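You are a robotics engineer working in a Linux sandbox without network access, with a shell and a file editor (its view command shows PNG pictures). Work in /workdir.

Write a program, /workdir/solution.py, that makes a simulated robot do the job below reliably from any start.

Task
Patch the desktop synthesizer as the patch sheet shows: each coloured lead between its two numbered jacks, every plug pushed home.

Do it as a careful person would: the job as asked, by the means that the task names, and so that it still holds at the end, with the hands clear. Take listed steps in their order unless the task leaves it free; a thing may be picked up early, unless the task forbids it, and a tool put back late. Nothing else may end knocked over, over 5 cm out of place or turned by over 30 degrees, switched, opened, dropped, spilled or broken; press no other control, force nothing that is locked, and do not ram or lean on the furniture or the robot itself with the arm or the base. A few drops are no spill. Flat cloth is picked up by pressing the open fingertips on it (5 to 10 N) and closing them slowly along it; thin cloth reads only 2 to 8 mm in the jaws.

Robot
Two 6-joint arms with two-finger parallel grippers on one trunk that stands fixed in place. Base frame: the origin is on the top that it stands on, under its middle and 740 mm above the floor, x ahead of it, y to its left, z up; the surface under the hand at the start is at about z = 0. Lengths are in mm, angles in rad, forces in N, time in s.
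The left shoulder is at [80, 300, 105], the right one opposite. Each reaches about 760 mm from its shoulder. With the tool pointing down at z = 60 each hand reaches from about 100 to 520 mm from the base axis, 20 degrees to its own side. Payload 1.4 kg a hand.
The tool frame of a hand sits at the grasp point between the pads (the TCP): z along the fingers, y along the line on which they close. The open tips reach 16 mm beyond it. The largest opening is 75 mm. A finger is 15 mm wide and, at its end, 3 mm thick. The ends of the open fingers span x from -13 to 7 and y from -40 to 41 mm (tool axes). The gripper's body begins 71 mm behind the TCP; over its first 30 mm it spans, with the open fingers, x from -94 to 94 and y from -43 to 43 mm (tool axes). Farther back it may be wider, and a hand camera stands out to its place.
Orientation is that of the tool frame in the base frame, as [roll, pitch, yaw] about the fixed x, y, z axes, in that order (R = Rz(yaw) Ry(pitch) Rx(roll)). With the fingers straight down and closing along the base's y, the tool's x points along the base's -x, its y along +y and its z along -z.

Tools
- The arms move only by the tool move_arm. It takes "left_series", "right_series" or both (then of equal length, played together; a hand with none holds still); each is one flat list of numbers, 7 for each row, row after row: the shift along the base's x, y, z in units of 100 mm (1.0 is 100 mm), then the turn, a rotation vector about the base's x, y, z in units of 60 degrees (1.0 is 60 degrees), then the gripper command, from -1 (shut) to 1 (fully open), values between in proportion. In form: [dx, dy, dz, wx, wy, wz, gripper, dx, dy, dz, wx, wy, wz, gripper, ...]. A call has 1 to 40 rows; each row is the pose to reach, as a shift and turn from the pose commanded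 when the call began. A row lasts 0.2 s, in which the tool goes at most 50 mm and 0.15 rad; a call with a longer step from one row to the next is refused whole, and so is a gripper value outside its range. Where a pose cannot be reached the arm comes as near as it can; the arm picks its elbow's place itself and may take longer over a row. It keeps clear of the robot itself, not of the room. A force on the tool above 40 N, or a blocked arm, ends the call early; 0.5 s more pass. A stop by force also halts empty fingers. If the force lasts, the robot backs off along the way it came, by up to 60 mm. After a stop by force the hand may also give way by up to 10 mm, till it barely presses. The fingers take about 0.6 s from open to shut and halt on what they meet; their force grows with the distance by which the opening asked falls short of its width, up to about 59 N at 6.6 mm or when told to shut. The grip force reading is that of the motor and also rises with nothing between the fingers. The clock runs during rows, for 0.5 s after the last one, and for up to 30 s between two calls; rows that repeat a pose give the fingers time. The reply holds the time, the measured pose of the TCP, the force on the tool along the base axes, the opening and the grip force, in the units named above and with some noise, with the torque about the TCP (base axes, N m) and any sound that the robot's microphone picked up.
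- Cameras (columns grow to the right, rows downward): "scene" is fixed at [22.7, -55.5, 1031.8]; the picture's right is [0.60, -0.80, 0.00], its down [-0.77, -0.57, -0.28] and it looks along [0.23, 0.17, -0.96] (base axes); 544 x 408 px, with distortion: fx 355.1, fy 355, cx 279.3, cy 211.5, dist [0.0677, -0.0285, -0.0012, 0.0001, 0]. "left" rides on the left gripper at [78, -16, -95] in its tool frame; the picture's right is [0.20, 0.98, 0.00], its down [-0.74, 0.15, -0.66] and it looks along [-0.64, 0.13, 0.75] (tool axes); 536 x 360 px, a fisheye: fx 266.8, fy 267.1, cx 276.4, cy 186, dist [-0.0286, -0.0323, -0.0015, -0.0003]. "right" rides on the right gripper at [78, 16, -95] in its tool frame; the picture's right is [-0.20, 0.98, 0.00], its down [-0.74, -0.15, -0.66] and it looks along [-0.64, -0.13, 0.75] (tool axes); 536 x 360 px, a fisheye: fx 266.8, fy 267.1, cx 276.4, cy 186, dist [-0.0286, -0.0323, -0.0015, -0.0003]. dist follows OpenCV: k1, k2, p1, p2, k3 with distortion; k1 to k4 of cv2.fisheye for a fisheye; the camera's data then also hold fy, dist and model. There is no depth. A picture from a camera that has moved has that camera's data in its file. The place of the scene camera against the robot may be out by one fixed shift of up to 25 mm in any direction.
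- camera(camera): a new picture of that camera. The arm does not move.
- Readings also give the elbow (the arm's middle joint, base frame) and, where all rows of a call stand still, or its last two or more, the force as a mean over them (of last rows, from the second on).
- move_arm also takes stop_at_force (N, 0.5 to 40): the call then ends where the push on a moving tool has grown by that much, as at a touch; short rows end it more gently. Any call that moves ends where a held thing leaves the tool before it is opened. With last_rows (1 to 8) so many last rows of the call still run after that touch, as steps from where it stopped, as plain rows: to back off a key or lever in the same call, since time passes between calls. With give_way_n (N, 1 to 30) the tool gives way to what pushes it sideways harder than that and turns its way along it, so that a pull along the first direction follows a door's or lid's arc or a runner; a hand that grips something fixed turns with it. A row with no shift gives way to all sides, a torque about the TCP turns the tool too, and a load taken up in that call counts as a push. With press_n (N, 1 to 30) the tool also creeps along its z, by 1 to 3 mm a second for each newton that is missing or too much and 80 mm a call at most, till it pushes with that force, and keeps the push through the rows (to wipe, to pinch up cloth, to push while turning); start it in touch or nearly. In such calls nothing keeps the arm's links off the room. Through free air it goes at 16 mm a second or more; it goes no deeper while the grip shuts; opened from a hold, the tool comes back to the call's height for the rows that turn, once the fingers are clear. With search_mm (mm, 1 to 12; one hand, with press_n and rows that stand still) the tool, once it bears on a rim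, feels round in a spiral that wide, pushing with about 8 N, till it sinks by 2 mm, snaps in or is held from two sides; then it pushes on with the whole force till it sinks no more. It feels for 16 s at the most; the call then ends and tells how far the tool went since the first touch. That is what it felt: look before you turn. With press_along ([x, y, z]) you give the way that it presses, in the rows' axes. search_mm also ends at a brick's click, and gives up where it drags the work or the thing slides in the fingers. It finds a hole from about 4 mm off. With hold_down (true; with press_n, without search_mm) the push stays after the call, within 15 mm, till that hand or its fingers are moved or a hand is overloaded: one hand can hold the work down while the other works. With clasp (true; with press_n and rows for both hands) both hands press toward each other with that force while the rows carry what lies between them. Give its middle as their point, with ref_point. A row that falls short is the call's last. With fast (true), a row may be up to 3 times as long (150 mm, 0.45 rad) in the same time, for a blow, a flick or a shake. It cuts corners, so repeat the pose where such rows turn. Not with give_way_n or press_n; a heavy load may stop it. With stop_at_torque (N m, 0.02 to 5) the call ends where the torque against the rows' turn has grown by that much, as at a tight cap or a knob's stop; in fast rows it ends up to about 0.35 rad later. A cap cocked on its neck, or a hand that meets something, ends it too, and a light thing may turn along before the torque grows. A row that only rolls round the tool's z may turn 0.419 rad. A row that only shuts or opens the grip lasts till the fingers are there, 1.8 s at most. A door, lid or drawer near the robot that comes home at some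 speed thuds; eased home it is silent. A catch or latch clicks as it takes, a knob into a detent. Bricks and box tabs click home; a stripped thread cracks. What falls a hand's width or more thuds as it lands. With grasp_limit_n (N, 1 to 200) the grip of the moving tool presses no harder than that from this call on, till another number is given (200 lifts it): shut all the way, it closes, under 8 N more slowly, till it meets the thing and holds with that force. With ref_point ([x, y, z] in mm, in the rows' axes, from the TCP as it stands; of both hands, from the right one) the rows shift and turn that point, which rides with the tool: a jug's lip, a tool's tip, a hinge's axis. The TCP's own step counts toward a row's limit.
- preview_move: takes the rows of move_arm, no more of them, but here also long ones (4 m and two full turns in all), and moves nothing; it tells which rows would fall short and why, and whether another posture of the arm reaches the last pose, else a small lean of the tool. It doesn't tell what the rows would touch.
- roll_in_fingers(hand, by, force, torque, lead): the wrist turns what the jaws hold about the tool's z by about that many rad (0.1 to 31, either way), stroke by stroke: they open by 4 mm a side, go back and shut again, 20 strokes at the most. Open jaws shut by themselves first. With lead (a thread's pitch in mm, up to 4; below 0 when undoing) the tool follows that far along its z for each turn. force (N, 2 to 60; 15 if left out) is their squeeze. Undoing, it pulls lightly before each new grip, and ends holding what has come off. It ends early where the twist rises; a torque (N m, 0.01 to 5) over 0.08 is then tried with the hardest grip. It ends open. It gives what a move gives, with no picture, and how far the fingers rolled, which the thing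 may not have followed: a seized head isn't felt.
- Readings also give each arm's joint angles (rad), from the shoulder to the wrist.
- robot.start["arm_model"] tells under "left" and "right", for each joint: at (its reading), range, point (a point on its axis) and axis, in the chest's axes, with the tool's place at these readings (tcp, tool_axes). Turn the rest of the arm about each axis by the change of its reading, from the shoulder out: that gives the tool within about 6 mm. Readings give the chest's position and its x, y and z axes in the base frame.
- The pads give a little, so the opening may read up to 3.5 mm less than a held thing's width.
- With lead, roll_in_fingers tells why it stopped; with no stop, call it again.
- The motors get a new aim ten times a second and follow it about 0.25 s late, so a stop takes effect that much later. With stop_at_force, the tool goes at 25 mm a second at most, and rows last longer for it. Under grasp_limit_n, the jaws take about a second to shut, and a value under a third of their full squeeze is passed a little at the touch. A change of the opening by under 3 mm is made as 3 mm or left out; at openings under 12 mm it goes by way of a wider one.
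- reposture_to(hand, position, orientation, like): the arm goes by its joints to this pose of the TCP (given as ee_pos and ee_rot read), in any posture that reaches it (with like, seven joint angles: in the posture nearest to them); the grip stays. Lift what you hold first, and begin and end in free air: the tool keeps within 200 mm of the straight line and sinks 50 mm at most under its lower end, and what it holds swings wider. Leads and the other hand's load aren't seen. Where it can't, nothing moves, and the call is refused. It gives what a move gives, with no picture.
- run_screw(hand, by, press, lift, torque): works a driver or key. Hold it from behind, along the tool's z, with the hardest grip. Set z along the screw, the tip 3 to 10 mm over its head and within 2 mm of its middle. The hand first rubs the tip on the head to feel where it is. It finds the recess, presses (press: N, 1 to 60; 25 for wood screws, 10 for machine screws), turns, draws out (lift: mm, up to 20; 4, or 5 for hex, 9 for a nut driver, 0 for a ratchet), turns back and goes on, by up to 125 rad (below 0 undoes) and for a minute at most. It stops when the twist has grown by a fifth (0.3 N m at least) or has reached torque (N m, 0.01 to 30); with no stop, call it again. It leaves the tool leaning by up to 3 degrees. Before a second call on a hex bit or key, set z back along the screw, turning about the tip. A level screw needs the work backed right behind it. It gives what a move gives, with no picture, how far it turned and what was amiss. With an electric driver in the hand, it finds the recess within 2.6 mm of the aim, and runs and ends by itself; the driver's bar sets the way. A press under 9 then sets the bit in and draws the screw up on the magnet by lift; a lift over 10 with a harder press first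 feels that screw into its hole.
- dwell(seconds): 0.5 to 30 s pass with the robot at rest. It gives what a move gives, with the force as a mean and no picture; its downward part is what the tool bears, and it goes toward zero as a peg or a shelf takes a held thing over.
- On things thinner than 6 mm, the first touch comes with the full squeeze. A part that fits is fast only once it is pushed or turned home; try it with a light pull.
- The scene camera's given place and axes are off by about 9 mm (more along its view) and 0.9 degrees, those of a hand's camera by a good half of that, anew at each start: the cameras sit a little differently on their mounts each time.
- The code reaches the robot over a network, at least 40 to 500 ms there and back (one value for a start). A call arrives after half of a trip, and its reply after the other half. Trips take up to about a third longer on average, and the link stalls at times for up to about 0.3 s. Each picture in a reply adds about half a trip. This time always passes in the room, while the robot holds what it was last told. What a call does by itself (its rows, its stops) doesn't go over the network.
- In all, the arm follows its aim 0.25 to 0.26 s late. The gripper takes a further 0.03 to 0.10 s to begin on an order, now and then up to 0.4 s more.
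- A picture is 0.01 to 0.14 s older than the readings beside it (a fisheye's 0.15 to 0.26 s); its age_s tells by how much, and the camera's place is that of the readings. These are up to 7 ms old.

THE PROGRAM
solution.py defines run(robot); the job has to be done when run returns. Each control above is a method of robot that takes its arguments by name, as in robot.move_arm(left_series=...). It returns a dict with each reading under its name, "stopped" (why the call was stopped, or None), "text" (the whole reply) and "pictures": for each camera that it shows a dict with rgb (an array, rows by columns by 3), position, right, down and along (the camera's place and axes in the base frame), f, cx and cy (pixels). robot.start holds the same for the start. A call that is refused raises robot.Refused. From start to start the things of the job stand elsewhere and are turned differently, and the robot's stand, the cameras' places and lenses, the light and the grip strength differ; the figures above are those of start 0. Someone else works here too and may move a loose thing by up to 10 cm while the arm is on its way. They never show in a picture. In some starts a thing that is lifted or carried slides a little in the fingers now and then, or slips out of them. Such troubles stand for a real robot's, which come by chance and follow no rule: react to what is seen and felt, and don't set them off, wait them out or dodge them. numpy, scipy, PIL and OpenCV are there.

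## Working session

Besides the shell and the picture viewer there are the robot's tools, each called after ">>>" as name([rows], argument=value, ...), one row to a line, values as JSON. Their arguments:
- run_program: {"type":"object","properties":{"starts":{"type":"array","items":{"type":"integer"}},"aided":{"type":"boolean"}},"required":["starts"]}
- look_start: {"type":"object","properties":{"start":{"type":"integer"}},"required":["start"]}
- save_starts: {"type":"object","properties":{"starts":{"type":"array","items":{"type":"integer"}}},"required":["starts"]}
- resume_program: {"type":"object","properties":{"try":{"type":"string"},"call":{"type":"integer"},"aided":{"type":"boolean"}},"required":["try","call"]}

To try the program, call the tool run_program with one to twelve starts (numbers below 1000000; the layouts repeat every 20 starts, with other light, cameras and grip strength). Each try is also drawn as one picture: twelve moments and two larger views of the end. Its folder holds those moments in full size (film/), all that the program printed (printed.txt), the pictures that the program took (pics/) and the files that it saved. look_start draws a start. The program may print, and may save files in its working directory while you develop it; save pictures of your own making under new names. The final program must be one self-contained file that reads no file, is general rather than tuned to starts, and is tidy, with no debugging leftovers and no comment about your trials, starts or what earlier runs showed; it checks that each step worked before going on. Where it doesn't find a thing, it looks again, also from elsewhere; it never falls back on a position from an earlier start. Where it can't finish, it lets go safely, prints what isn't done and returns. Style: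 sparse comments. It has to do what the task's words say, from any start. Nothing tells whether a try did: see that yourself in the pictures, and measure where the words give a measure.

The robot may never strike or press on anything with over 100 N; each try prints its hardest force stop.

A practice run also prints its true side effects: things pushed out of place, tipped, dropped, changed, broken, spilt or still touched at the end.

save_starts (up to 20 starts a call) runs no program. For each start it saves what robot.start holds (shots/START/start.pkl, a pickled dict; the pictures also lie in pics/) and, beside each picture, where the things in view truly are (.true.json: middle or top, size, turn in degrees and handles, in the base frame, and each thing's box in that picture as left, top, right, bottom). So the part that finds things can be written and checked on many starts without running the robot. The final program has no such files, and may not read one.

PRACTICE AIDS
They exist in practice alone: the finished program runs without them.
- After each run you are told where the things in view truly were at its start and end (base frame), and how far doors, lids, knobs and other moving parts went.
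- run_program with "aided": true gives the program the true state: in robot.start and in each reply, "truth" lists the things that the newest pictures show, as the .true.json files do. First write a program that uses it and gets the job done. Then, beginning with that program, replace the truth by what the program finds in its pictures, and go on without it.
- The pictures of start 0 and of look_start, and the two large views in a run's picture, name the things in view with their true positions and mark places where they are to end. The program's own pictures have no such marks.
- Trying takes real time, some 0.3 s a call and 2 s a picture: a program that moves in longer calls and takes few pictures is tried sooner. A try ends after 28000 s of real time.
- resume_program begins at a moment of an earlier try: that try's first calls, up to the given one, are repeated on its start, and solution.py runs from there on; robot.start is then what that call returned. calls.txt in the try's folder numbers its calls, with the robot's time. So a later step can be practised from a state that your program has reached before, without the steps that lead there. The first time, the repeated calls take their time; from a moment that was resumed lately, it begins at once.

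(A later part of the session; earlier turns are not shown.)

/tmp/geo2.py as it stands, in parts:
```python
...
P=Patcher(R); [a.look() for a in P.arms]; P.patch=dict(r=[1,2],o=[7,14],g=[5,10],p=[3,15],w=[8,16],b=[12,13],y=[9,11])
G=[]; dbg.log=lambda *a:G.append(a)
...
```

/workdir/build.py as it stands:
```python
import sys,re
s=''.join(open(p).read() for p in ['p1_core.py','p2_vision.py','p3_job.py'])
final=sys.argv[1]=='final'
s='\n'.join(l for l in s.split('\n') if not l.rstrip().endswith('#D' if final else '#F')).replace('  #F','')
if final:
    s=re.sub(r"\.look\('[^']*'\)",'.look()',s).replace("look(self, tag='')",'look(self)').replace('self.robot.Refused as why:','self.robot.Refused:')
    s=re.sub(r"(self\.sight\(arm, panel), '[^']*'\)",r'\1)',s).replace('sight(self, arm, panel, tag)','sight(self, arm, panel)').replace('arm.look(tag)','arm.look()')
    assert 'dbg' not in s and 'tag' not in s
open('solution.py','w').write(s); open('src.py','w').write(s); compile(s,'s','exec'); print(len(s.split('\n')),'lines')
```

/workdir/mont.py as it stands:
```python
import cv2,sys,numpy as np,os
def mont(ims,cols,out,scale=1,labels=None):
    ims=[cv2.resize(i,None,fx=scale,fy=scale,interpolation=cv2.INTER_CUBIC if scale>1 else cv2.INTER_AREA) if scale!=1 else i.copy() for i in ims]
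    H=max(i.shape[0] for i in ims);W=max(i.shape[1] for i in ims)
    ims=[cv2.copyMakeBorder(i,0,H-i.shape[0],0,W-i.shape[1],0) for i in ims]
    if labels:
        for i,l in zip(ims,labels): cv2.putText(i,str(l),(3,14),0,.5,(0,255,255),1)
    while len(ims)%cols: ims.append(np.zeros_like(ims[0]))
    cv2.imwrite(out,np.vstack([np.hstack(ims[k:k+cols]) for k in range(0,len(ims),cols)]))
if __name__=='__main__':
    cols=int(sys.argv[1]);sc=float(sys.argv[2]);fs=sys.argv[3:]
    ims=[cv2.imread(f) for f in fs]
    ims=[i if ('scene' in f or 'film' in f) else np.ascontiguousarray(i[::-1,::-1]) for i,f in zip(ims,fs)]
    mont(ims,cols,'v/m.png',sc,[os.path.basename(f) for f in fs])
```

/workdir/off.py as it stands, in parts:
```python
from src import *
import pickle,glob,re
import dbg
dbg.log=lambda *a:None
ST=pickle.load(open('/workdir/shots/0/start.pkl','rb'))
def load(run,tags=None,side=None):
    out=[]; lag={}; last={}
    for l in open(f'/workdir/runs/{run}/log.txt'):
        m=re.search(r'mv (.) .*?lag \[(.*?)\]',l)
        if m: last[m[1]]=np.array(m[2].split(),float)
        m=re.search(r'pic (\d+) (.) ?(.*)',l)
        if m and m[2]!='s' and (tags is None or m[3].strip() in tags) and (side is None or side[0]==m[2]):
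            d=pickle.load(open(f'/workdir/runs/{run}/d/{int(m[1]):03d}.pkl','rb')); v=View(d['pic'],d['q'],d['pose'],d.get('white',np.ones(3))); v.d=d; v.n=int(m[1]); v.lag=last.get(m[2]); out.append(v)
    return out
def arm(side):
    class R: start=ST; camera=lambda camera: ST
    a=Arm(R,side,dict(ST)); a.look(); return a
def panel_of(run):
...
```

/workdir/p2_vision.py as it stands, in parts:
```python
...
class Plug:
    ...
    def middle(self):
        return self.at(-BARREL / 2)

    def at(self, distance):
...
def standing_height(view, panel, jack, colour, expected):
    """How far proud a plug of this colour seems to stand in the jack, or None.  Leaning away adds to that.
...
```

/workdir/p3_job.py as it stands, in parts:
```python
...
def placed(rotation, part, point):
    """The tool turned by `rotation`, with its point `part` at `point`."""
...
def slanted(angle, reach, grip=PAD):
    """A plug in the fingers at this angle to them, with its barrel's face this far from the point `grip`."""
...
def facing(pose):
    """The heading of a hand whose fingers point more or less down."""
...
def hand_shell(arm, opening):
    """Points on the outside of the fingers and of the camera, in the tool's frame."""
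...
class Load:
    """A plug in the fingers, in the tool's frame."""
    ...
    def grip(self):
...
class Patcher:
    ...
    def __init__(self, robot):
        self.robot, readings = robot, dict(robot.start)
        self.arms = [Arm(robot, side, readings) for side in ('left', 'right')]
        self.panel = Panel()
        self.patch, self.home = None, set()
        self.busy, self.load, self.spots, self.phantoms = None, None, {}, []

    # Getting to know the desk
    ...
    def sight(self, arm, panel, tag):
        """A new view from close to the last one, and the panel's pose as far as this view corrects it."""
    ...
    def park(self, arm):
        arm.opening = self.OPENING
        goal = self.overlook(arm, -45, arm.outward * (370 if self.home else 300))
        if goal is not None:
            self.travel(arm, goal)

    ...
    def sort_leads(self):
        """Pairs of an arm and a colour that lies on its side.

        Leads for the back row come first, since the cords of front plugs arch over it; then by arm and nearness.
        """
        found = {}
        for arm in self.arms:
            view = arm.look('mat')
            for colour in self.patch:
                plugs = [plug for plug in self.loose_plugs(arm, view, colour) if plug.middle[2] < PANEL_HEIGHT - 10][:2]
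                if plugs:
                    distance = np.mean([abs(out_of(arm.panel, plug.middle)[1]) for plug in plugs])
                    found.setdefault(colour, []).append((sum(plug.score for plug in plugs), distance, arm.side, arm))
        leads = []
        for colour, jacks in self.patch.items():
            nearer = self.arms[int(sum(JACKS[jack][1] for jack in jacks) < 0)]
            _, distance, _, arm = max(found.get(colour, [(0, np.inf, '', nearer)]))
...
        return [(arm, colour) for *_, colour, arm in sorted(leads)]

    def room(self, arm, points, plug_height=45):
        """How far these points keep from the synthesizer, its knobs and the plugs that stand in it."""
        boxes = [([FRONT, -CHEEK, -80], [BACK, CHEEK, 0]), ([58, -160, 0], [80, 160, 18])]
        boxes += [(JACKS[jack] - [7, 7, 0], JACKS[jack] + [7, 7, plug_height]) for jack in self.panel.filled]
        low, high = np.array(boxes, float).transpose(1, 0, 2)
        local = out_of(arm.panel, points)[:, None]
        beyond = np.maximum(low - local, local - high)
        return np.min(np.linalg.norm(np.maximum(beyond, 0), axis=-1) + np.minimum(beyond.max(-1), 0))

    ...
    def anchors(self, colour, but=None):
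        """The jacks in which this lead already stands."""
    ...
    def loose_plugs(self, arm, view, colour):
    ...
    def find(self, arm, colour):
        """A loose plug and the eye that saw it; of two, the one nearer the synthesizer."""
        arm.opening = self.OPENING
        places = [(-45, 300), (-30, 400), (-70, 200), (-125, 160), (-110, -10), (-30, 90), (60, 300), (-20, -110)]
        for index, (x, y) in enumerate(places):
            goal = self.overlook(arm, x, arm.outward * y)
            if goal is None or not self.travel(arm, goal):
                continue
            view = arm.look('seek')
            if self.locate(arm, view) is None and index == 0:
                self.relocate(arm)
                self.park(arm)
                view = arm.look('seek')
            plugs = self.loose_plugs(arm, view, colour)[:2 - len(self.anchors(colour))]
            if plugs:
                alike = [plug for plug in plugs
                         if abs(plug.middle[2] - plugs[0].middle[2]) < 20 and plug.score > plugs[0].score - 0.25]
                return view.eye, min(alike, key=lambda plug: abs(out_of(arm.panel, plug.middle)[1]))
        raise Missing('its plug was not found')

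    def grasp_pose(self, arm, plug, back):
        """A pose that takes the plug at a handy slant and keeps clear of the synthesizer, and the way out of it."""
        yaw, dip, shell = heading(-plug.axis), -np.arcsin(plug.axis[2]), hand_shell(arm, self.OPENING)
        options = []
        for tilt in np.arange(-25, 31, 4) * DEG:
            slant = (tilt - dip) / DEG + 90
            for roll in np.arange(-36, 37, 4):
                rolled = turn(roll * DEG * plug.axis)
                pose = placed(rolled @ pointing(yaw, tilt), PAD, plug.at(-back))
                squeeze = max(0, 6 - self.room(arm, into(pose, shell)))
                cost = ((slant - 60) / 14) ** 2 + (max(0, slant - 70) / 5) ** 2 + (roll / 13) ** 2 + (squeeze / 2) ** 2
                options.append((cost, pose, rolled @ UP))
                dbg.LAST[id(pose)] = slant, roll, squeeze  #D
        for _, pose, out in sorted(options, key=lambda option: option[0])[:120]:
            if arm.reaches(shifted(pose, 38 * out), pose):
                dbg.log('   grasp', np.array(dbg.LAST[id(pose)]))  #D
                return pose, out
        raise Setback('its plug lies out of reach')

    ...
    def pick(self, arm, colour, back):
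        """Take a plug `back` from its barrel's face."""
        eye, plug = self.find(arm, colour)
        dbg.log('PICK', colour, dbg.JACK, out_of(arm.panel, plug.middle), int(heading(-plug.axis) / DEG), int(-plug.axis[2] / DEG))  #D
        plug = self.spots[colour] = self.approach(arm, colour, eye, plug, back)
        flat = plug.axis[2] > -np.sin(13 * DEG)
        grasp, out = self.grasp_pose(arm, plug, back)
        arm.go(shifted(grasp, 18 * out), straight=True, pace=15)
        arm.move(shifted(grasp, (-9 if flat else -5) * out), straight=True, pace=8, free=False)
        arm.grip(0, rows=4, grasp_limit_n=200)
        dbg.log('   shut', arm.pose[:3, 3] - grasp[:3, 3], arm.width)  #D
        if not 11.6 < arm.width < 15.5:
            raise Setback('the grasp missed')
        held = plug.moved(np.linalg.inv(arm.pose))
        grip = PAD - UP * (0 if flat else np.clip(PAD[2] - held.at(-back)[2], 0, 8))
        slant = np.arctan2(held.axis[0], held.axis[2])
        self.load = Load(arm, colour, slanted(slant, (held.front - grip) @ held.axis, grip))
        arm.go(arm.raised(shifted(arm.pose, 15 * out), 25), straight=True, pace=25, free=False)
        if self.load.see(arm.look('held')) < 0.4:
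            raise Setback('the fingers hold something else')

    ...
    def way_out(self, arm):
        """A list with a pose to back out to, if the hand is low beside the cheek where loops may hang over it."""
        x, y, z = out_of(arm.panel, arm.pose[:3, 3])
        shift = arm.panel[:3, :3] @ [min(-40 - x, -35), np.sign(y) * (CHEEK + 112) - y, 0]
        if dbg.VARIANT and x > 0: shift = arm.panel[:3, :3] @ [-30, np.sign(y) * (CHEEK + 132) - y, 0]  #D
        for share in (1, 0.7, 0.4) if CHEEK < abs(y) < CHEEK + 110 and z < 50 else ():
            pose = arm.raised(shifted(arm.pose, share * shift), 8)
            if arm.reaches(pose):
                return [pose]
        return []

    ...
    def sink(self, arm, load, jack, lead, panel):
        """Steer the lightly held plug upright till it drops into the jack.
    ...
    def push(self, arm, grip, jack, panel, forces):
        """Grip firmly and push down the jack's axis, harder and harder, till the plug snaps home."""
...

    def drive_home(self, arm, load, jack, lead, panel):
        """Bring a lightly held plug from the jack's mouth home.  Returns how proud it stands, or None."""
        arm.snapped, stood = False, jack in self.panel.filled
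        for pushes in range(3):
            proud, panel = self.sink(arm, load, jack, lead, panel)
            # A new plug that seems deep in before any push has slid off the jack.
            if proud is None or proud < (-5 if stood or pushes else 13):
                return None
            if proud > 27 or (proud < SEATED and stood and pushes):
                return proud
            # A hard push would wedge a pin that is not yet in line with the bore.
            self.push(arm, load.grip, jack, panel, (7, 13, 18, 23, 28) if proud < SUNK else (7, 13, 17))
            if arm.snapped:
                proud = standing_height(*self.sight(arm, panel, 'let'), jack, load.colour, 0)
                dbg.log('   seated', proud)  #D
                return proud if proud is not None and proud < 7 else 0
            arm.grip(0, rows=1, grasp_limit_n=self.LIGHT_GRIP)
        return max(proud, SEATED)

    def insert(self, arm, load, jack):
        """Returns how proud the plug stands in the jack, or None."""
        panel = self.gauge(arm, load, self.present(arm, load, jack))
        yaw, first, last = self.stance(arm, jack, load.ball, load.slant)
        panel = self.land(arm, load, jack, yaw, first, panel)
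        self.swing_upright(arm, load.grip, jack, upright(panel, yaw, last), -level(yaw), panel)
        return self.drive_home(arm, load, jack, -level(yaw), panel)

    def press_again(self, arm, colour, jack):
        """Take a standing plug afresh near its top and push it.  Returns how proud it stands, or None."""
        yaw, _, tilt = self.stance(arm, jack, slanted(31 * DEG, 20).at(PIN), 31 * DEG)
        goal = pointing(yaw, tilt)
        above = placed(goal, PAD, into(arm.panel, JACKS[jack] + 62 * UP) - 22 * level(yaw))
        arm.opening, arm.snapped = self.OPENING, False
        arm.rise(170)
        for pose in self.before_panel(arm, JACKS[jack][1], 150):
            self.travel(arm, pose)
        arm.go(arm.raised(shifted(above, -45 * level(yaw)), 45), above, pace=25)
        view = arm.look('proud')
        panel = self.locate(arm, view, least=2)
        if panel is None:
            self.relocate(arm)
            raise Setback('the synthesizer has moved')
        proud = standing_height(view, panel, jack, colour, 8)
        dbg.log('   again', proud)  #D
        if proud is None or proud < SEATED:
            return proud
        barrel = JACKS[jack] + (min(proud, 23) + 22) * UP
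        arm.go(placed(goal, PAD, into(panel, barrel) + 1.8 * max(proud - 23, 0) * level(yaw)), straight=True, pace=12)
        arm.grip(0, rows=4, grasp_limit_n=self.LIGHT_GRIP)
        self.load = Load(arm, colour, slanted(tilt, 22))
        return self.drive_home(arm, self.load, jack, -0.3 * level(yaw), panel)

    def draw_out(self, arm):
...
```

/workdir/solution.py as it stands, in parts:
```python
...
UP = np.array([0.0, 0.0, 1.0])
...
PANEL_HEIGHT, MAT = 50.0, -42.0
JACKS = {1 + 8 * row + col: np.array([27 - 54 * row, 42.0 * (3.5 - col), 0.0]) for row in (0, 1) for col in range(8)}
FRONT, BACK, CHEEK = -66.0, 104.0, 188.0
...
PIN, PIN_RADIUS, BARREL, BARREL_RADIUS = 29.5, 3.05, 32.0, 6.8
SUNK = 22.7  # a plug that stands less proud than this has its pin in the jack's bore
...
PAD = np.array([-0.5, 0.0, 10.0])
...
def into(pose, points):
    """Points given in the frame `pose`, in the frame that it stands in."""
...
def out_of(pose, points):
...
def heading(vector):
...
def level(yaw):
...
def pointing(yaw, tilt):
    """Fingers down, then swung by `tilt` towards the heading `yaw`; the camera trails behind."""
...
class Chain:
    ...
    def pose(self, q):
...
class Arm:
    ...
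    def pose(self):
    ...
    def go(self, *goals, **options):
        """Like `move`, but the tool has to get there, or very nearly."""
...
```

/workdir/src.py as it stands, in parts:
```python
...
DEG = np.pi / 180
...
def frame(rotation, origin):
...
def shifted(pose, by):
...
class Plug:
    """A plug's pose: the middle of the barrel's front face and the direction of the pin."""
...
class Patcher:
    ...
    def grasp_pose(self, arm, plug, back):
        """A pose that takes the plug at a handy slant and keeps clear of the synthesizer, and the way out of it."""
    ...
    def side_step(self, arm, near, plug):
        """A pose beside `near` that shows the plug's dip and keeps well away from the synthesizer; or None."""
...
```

```bash
cd /workdir; for f in p1_core p2_vision p3_job; do cp $f.py old_${f%%_*}_025.py; done
python - <<'E'
def sub(f,a,b):
    s=open(f).read(); assert s.count(a)==1,(f,a,s.count(a)); open(f,'w').write(s.replace(a,b))
J='p3_job.py'
sub(J,'''        if dbg.VARIANT and x > 0: shift = arm.panel[:3, :3] @ [-30, np.sign(y) * (CHEEK + 132) - y, 0]  #D
''','')
# idle plugs as obstacles
sub(J,'''        self.busy, self.load, self.spots, self.phantoms = None, None, {}, []
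''','''        self.busy, self.load = None, None
        self.idle, self.spots, self.phantoms = {}, {}, []
''')
sub(J,'''                    found.setdefault(colour, []).append((sum(plug.score for plug in plugs), distance, arm.side, arm))
        leads = []
        for colour, jacks in self.patch.items():
            nearer = self.arms[int(sum(JACKS[jack][1] for jack in jacks) < 0)]
            _, distance, _, arm = max(found.get(colour, [(0, np.inf, '', nearer)]))
''','''                    found.setdefault(colour, []).append((sum(plug.score for plug in plugs), distance, arm, plugs))
        leads = []
        for colour, jacks in self.patch.items():
            nearer = self.arms[int(sum(JACKS[jack][1] for jack in jacks) < 0)]
            sightings = found.get(colour, [(0, np.inf, nearer, [])])
            _, distance, arm, self.idle[colour] = max(sightings, key=lambda sighting: sighting[0])
''')
sub(J,'''        """How far these points keep from the synthesizer, its knobs and the plugs that stand in it."""
''','''        """How far these points keep from the synthesizer, its knobs, the plugs in it and those of untouched leads."""
''')
sub(J,'''        low, high = np.array(boxes, float).transpose(1, 0, 2)
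''','''        barrels = [out_of(arm.panel, plug.at([0, -BARREL])) for plugs in self.idle.values() for plug in plugs]
        boxes += [(ends.min(0) - 4, ends.max(0) + 4) for ends in barrels]
        low, high = np.array(boxes, float).transpose(1, 0, 2)
''')
sub(J,'''        eye, plug = self.find(arm, colour)
''','''        self.idle.pop(colour, None)
        eye, plug = self.find(arm, colour)
''')
# two looks
sub(J,'''        arm.opening = self.OPENING
        places = [(-45, 300), (-30, 400), (-70, 200), (-125, 160), (-110, -10), (-30, 90), (60, 300), (-20, -110)]
''','''        arm.opening, wanted, seen = self.OPENING, 2 - len(self.anchors(colour)), []
        places = [(-45, 300), (-5, 320), (-30, 400), (-70, 200), (-125, 160), (-110, -10), (-30, 90), (60, 300),
                  (-20, -110)]
''')
sub(J,'''            plugs = self.loose_plugs(arm, view, colour)[:2 - len(self.anchors(colour))]
            if plugs:
                alike = [plug for plug in plugs
                         if abs(plug.middle[2] - plugs[0].middle[2]) < 20 and plug.score > plugs[0].score - 0.25]
                return view.eye, min(alike, key=lambda plug: abs(out_of(arm.panel, plug.middle)[1]))
''','''            seen += [(view.eye, plug) for plug in self.loose_plugs(arm, view, colour)[:wanted]]
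            if seen:
                best = min((plug for _, plug in seen), key=lambda plug: (plug.middle[2] > PANEL_HEIGHT, -plug.score))
                alike = [(eye, plug) for eye, plug in seen
                         if abs(plug.middle[2] - best.middle[2]) < 20 and plug.score > best.score - 0.2]
                # A finger may hide one of two plugs from the first place.
                if index or len(alike) == wanted:
                    return min(alike, key=lambda pair: abs(out_of(arm.panel, pair[1].middle)[1]) - 20 * pair[1].score)
''')
# regrip
sub(J,'''    def drive_home(self, arm, load, jack, lead, panel):
        """Bring a lightly held plug from the jack's mouth home.  Returns how proud it stands, or None."""
        arm.snapped, stood = False, jack in self.panel.filled
        for pushes in range(3):
            proud, panel = self.sink(arm, load, jack, lead, panel)
''','''    def take_standing(self, arm, colour, jack, proud, panel, yaw, tilt):
        """Close the open fingers lightly on the top of a plug that stands in its jack."""
        barrel = into(panel, JACKS[jack] + (min(proud, 23) + 22) * UP) + 1.8 * max(proud - 23, 0) * level(yaw)
        arm.go(placed(pointing(yaw, tilt), PAD, barrel), straight=True, pace=12)
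        arm.grip(0, rows=4, grasp_limit_n=self.LIGHT_GRIP)
        self.load = Load(arm, colour, slanted(tilt, 22))

    def drive_home(self, arm, jack, lead, panel):
        """Bring a lightly held plug from the jack's mouth home.  Returns how proud it stands, or None."""
        arm.snapped, stood, colour = False, jack in self.panel.filled, self.load.colour
        for pushes in range(3):
            proud, panel = self.sink(arm, self.load, jack, lead, panel)
''')
sub(J,'''            # A hard push would wedge a pin that is not yet in line with the bore.
            self.push(arm, load.grip, jack, panel, (7, 13, 18, 23, 28) if proud < SUNK else (7, 13, 17))
            if arm.snapped:
                proud = standing_height(*self.sight(arm, panel, 'let'), jack, load.colour, 0)
''','''            # Fingertips that reach below the barrel meet the panel before the plug is home.
            if pushes and proud < SUNK and out_of(panel, into(arm.pose, [7, 0, 16]))[2] < proud + 2:
                dbg.log('REGRIP', proud)  #D
                arm.grip(self.OPENING, grasp_limit_n=200)
                self.take_standing(arm, colour, jack, proud, panel, facing(arm.pose), np.arccos(-arm.pose[2, 2]))
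            # A hard push would wedge a pin that is not yet in line with the bore.
            self.push(arm, self.load.grip, jack, panel, (7, 13, 18, 23, 28) if proud < SUNK else (7, 13, 17))
            if arm.snapped:
                proud = standing_height(*self.sight(arm, panel, 'let'), jack, colour, 0)
''')
sub(J,'''        return self.drive_home(arm, load, jack, -level(yaw), panel)''','''        return self.drive_home(arm, jack, -level(yaw), panel)''')
sub(J,'''        goal = pointing(yaw, tilt)
        above = placed(goal, PAD,''','''        above = placed(pointing(yaw, tilt), PAD,''')
sub(J,'''        barrel = JACKS[jack] + (min(proud, 23) + 22) * UP
        arm.go(placed(goal, PAD, into(panel, barrel) + 1.8 * max(proud - 23, 0) * level(yaw)), straight=True, pace=12)
        arm.grip(0, rows=4, grasp_limit_n=self.LIGHT_GRIP)
        self.load = Load(arm, colour, slanted(tilt, 22))
        return self.drive_home(arm, self.load, jack, -0.3 * level(yaw), panel)
''','''        self.take_standing(arm, colour, jack, proud, panel, yaw, tilt)
        return self.drive_home(arm, jack, -0.3 * level(yaw), panel)
''')
E
sed -n '/^class Plug/,/^def /p' p2_vision.py | head -30; grep -n "leads.append\|sorted(leads)" p3_job.py; python build.py dev; awk 'length>120' solution.py | grep -v '#D'
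```

```text
class Plug:
    """A plug's pose: the middle of the barrel's front face and the direction of the pin."""

    def __init__(self, front, axis, score=0.0):
        self.front, self.axis, self.score = np.asarray(front, float), np.asarray(axis, float), score

    @property
    def middle(self):
        return self.at(-BARREL / 2)

    def at(self, distance):
        return self.front + np.multiply.outer(distance, self.axis)

    def moved(self, pose):
        return Plug(into(pose, self.front), pose[:3, :3] @ self.axis, self.score)


def outline_pieces(flanks):
236:            leads.append((-sum(JACKS[jack][0] > 0 for jack in jacks), arm.side, distance, colour, arm))
237:        dbg.log('leads', [(int(min(d, 999)), c, a.side) for _, _, d, c, a in sorted(leads)])  #D
238:        return [(arm, colour) for *_, colour, arm in sorted(leads)]
1726 lines
```

```bash
cd /workdir; cat > /tmp/geo5.py <<'E'
exec(open('/tmp/geo2.py').read().split('seq=')[0])
def mk(a,x,y,h,d):
    ax=-np.cos(d*DEG)*level(h*DEG)-np.sin(d*DEG)*UP
    return Plug(into(a.panel,[x,y,-35+max(0,46*np.sin(d*DEG)-3.7)])+16*ax,ax)
L=dict(r=[(25,399),(-50,425)],y=[(25,341),(-50,367)],g=[(25,283),(-50,309)],b=[(25,225),(-50,251)],o=[(-50,-235),(25,-261)],p=[(-50,-305),(25,-331)],w=[(-50,-380),(25,-406)])
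seq=[('r',25,399,0,0),('r',-35,382,-50,5),('g',25,283,0,0),('g',-68,290,-48,6),('g',-66,280,-39,8),('o',-50,-235,0,0),('o',18,-258,40,2),('o',5,-253,62,20),('p',-50,-305,0,0),('p',8,-325,62,3),('w',-50,-380,0,0),('b',25,225,0,0),('b',-65,217,-13,14),('y',25,341,0,0)]
for c in ((270,0),(320,100),(270,100)):
    for a in P.arms: a.panel=frame(np.eye(3),[*c,50])
    for use in (0,1):
        P.idle={k:[mk(P.arms[0],*p,0,0) for p in v] for k,v in L.items()} if use else {}
        out=[]; t=time.time()
        for col,x,y,h,d in seq:
            a=P.arms[y<0]; P.idle.pop(col,None); p=mk(a,x,y,h,d); G.clear()
            g,o=P.grasp_pose(a,p,20); r=G[-1][1].round().astype(int).tolist(); b=P.side_step(a,shifted(g,38*o),p)
            out.append(f"{col}{r}{'!' if b is None else ''}".replace(' ',''))
        print(c,use,' '.join(out),'%.1f'%(time.time()-t))
E
python /tmp/geo5.py; python /tmp/geo2.py 2>&1 | cut -c1-230 | head -1
```

```text
(270, 0) 0 r[65,0,0] r[60,0,0] g[65,0,0] g[67,0,0] g[61,4,0] o[69,-4,0] o[71,-16,0] o[61,0,0] p[65,0,0] p[62,0,0] w[65,0,0] b[69,12,0] b[71,20,2] y[65,0,0] 0.7
(270, 0) 1 r[65,0,0] r[60,12,7] g[65,0,0] g[67,8,1] g[69,8,2] o[69,-4,0] o[71,-16,0] o[61,0,0] p[65,0,0] p[62,0,0] w[65,0,0] b[69,12,0] b[71,20,2] y[65,0,0] 1.9
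(320, 100) 0 r[69,-12,0] r[60,0,0] g[69,-8,0] g[67,0,0] g[61,4,0] o[69,-4,0] o[75,-8,0] o[61,0,0] p[65,0,0] p[62,0,0] w[65,0,0] b[73,8,1] b[71,20,2] y[69,-8,0] 1.2
(320, 100) 1 r[69,-12,0] r[60,12,7] g[69,-8,0] g[67,8,1] g[69,8,2] o[69,-4,0] o[75,-8,0] o[61,0,0] p[65,0,0] p[62,0,0] w[65,0,0] b[73,8,1] b[71,20,2] y[69,-8,0] 2.3
(270, 100) 0 r[65,-4,0] r[60,0,0] g[65,0,0] g[67,0,0] g[61,4,0] o[69,-4,0] o[71,-16,0] o[61,0,0] p[65,0,0] p[62,0,0] w[65,0,0] b[69,12,0] b[71,20,2] y[65,0,0] 0.8
(270, 100) 1 r[65,-4,0] r[60,12,7] g[65,0,0] g[67,8,1] g[69,8,2] o[69,-4,0] o[71,-16,0] o[61,0,0] p[65,0,0] p[62,0,0] w[65,0,0] b[69,12,0] b[71,20,2] y[65,0,0] 2.0
(270, 0)  1:16/29c1/0 2:16/29c3/55 14:-16/29c1/55 7:24/29c2/55 10:16/29c2/55 5:16/29c4/55 15:-16/29c1/55 3:-16/29c3/55 8:-16/29c1/55 16:-16/29c2/55 12:16/29c2/55 13:16/29c4/55 9:16/29c1/55 11:16/29c3/55 6.6s
```

```bash
cd /workdir; python sp.py 025 red:2 | cut -c1-150; python sp.py 024 red:2 | cut -c1-150; python pk.py 025 3 0.8 nomark 88:$(grep -A12 "PICK red 2" runs/025_start88/log.txt | grep -o "pic [0-9]* l near" | tail -1 | cut -d' ' -f2) 88:$(grep -A12 "PICK green 5" runs/025_start88/log.txt | grep -o "pic [0-9]* l near" | tail -1 | cut -d' ' -f2) 88:$(grep -A12 "PICK blue 13" runs/025_start88/log.txt | grep -o "pic [0-9]* l near" | tail -1 | cut -d' ' -f2)
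```

```text
== 025 red 2
87 [-27.6 384.9 -33.8] -50 -1 | near -53 13 0.97 0 | grasp [61.6 0. 0. ] shut [ 1.5 3.1 -0.5] 12.30 | h 60/17 | h 60/16 | t 66/15 | True
88 [-28.4 383.5 -33.4] -43 4 | near -51 3 0.97 6 | grasp [59.9 0. 0. ] shut [-0.1 6.1 1.3] 12.90 | h 58/15 | h 58/16 | t 56/16 | True
89 [-25.4 383.7 -32.2] -44 5 | near -51 3 0.96 5 | grasp [59.9 0. 0. ] shut [-1. 8.3 3.1] 12.90 | h 56/14 | h 57/14 | t 54/15 | True
90 [-28.9 384.2 -31.1] -46 2 | near -51 8 0.84 8 | grasp [58.4 0. 0. ] shut [ 0.8 3.9 -2.1] 12.60 | h 57/18 | h 58/19 | t 60/18 | True
91 [-28.2 384.1 -33.2] -48 4 | near -54 12 0.94 8 | grasp [58.5 0. 0. ] shut [-1.2 3.8 -1.8] 12.60 | h 57/18 | h 57/18 | t 62/17 | True
92 [-24.9 383.5 -32.1] -47 2 | near -50 9 0.94 8 | grasp [61.4 0. 0. ] shut [-0.5 2.5 -3.2] 12.70 | h 61/17 | h 61/17 | t 64/17 | True
93 [-23.4 383.8 -32.7] -49 3 | near -48 0 0.98 10 | grasp [63.1 0. 0. ] shut [1.3 4.1 3.5] 12.60 | h 61/18 | h 60/18 | t 57/19 | True
94 [-40.4 383.6 -31.5] -49 10 | near -52 11 0.97 6 | grasp [59.8 0. 0. ] shut [-0.5 4.5 -0.6] 12.70 | h 59/17 | h 59/17 | t 61/16 | True
95 [-29.3 383.2 -32.1] -47 5 | near -53 3 0.87 5 | grasp [59.4 0. 0. ] shut [-0.5 5.9 -0.4] 12.90 | h 57/15 | h 57/15 | t 56/15 | True
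96 [-28.7 384. -32.2] -44 5 | near -51 3 0.94 4 | grasp [59.3 0. 0. ] shut [-2.7 7.8 2. ] 12.90 | h 56/12 | h 56/12 | t 55/13 | True
97 [-26.1 383. -32. ] -45 5 | near -51 1 0.99 6 | grasp [61. 0. 0.] shut [-0.7 7.6 3. ] 12.70 | h 57/14 | h 58/14 | t 54/15 | True
98 [-27.5 385. -34.1] -45 1 | near -51 3 0.97 7 | grasp [59.9 0. 0. ] shut [-0.2 6.8 2.3] 12.90 | h 58/15 | h 58/15 | t 57/16 | True
== 024 red 2
75 [-27.7 382.9 -31.7] -47 5 | near -51 2 0.94 6 | grasp [59. 0. 0.] shut [-0.6 5.3 -0.1] 12.90 | h 57/15 | h 57/15 | t 56/15 | True
76 [-27.4 383.4 -32.4] -43 4 | near -52 8 0.98 5 | grasp [61.6 0. 0. ] shut [ 0.9 4.3 -3.5] 12.60 | h 60/16 | h 60/16 | t 63/16 | True
77 [-26.5 384.2 -33.3] -45 5 | near -52 3 0.98 6 | grasp [59. 0. 0.] shut [0.8 7.8 3.2] 12.60 | h 57/14 | h 56/14 | t 55/15 | True
78 [-24.9 382.9 -34.1] -45 4 | near -51 10 0.91 8 | grasp [59.9 0. 0. ] shut [ 0.2 2.8 -1.4] 12.40 | h 59/18 | h 59/18 | t 62/18 | True
79 [-28.7 384.8 -32.6] -46 6 | near -52 11 0.98 6 | grasp [58.7 0. 0. ] shut [ 0.2 3.7 -0.1] 12.20 | h 58/16 | h 57/16 | t 64/15 | True
80 [-26.7 382.9 -33.4] -51 5 | near -52 10 1.00 7 | grasp [60.1 0. 0. ] shut [ 1.3 5.4 -2.3] 12.80 | h 60/17 | h 60/17 | t 63/17 | True
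81 [-28.9 383.2 -34.9] -49 3 | near -51 9 0.95 7 | grasp [61. 0. 0.] shut [ 2.3 5.5 -2.7] 12.70 | h 60/17 | h 60/17 | t 65/17 | True
82 [-29.6 383.8 -36.7] -44 0 | near -48 12 0.96 10 | grasp [61.6 0. 0. ] shut [ 0.3 0.9 -2.9] 12.70 | h 61/18 | h 62/18 | t 68/18 | True
83 [-25.4 383.9 -35.3] -52 3 | near -53 17 0.96 7 | grasp [60.2 0. 0. ] shut [ 0.1 2.2 -2.3] 11.20 | h 58/19 | h 58/19 | t 72/18 | t 77/19 | XX 2 the 
84 [-27.8 384.8 -33.4] -51 4 | near -51 9 0.93 5 | grasp [60.5 0. 0. ] shut [ 0.5 5.2 -2.4] 12.80 | h 60/17 | h 60/17 | t 69/16 | True
85 [-26. 382.3 -32.8] -45 2 | near -51 5 0.92 8 | grasp [60.9 0. 0. ] shut [-0.7 3.3 -1.4] 12.70 | h 59/15 | h 59/15 | t 59/15 | True
86 [-25.8 383.5 -32.1] -44 6 | near -51 11 0.95 7 | grasp [58.5 0. 0. ] shut [-0.6 3. -2. ] 12.70 | h 58/17 | h 58/17 | t 60/16 | True
```

View /workdir/v/m.png

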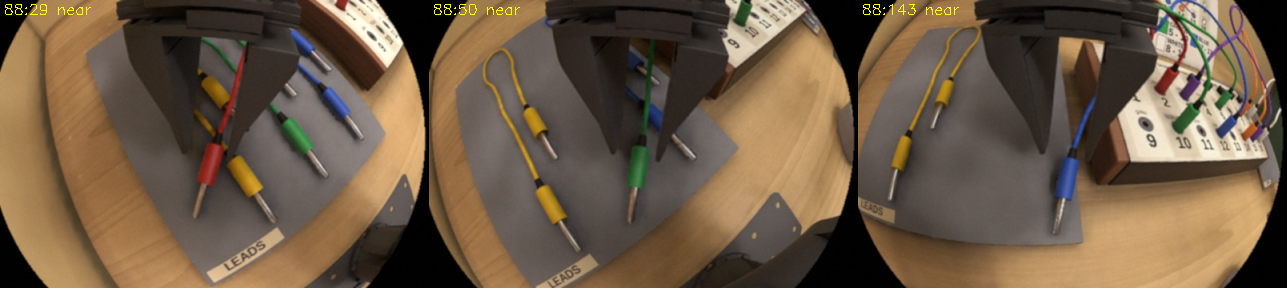

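```bash
cd /workdir; sed -i "s/('r',-35,382,-50,5)/('r',-27,384,-51,5),('r',-26,383,-52,12)/; s/for c in ((270,0),(320,100),(270,100))/for c in ((270,0),)/" /tmp/geo5.py; python /tmp/geo5.py
```

```text
(270, 0) 0 r[65,0,0] r[60,0,0] r[61,0,0] g[65,0,0] g[67,0,0] g[61,4,0] o[69,-4,0] o[71,-16,0] o[61,0,0] p[65,0,0] p[62,0,0] w[65,0,0] b[69,12,0] b[71,20,2] y[65,0,0] 0.8
(270, 0) 1 r[65,0,0] r[60,-4,7] r[69,28,2] g[65,0,0] g[67,8,1] g[69,8,2] o[69,-4,0] o[71,-16,0] o[61,0,0] p[65,0,0] p[62,0,0] w[65,0,0] b[69,12,0] b[71,20,2] y[65,0,0] 2.2
```

```bash
cd /workdir; python - <<'E'
def sub(f,a,b):
    s=open(f).read(); assert s.count(a)==1,(f,a,s.count(a)); open(f,'w').write(s.replace(a,b))
J='p3_job.py'
sub(J,'''its knobs, the plugs in it and those of untouched leads."""''','''its knobs and the plugs that stand in it."""''')
sub(J,'''        barrels = [out_of(arm.panel, plug.at([0, -BARREL])) for plugs in self.idle.values() for plug in plugs]
        boxes += [(ends.min(0) - 4, ends.max(0) + 4) for ends in barrels]
''','')
sub(J,'''        """A pose that takes the plug at a handy slant and keeps clear of the synthesizer, and the way out of it."""
        yaw, dip, shell = heading(-plug.axis), -np.arcsin(plug.axis[2]), hand_shell(arm, self.OPENING)
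        options = []
''','''        """A pose that takes the plug at a handy slant, and the way out of it.

        It keeps clear of the synthesizer, and the sloping backs of the fingers keep off the plugs of other leads.
        """
        yaw, dip, shell = heading(-plug.axis), -np.arcsin(plug.axis[2]), hand_shell(arm, self.OPENING)
        backs = shell[(shell[:, 0] < -18) & (shell[:, 2] > -30)]
        barrels = [other.at(np.linspace(0, -BARREL, 5)) for plugs in self.idle.values() for other in plugs]
        barrels, options = np.reshape(barrels, (-1, 1, 3)), []
''')
sub(J,'''                squeeze = max(0, 6 - self.room(arm, into(pose, shell)))
''','''                gap = np.linalg.norm(into(pose, backs) - barrels, axis=-1).min(initial=np.inf) - BARREL_RADIUS
                squeeze = max(0, 6 - self.room(arm, into(pose, shell)), 5 - gap)
''')
E
python build.py dev; awk 'length>120' solution.py | grep -v '#D'; sed -i "s/for c in ((270,0),)/for c in ((270,0),(320,100),(270,100))/; s/('g',-66,280,-39,8)/('g',-66,280,-39,8),('g',-70,291,-47,4),('g',-65,293,-49,7)/" /tmp/geo5.py; python /tmp/geo5.py
```

```text
1730 lines
(270, 0) 0 r[65,0,0] r[60,0,0] r[61,0,0] g[65,0,0] g[67,0,0] g[61,4,0] g[69,0,0] g[62,4,0] o[69,-4,0] o[71,-16,0] o[61,0,0] p[65,0,0] p[62,0,0] w[65,0,0] b[69,12,0] b[71,20,2] y[65,0,0] 0.7
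(270, 0) 1 r[65,0,0] r[60,0,0] r[61,0,0] g[65,0,0] g[71,4,1] g[65,8,0] g[69,12,0] g[66,4,0] o[69,-4,0] o[71,-16,0] o[61,0,0] p[65,0,0] p[62,0,0] w[65,0,0] b[69,12,0] b[71,20,2] y[65,0,0] 0.8
(320, 100) 0 r[69,-12,0] r[60,0,0] r[61,0,0] g[69,-8,0] g[67,0,0] g[61,4,0] g[69,0,0] g[62,4,0] o[69,-4,0] o[75,-8,0] o[61,0,0] p[65,0,0] p[62,0,0] w[65,0,0] b[73,8,1] b[71,20,2] y[69,-8,0] 0.9
(320, 100) 1 r[69,-12,0] r[60,0,0] r[61,0,0] g[69,-8,0] g[71,4,1] g[65,8,0] g[69,12,0] g[66,4,0] o[69,-4,0] o[75,-8,0] o[61,0,0] p[65,0,0] p[62,0,0] w[65,0,0] b[73,8,1] b[71,20,2] y[69,-8,0] 1.7
(270, 100) 0 r[65,-4,0] r[60,0,0] r[61,0,0] g[65,0,0] g[67,0,0] g[61,4,0] g[69,0,0] g[62,4,0] o[69,-4,0] o[71,-16,0] o[61,0,0] p[65,0,0] p[62,0,0] w[65,0,0] b[69,12,0] b[71,20,2] y[65,0,0] 1.2
(270, 100) 1 r[65,-4,0] r[60,0,0] r[61,0,0] g[65,0,0] g[71,4,1] g[65,8,0] g[69,12,0] g[66,4,0] o[69,-4,0] o[71,-16,0] o[61,0,0] p[65,0,0] p[62,0,0] w[65,0,0] b[69,12,0] b[71,20,2] y[65,0,0] 1.4
```

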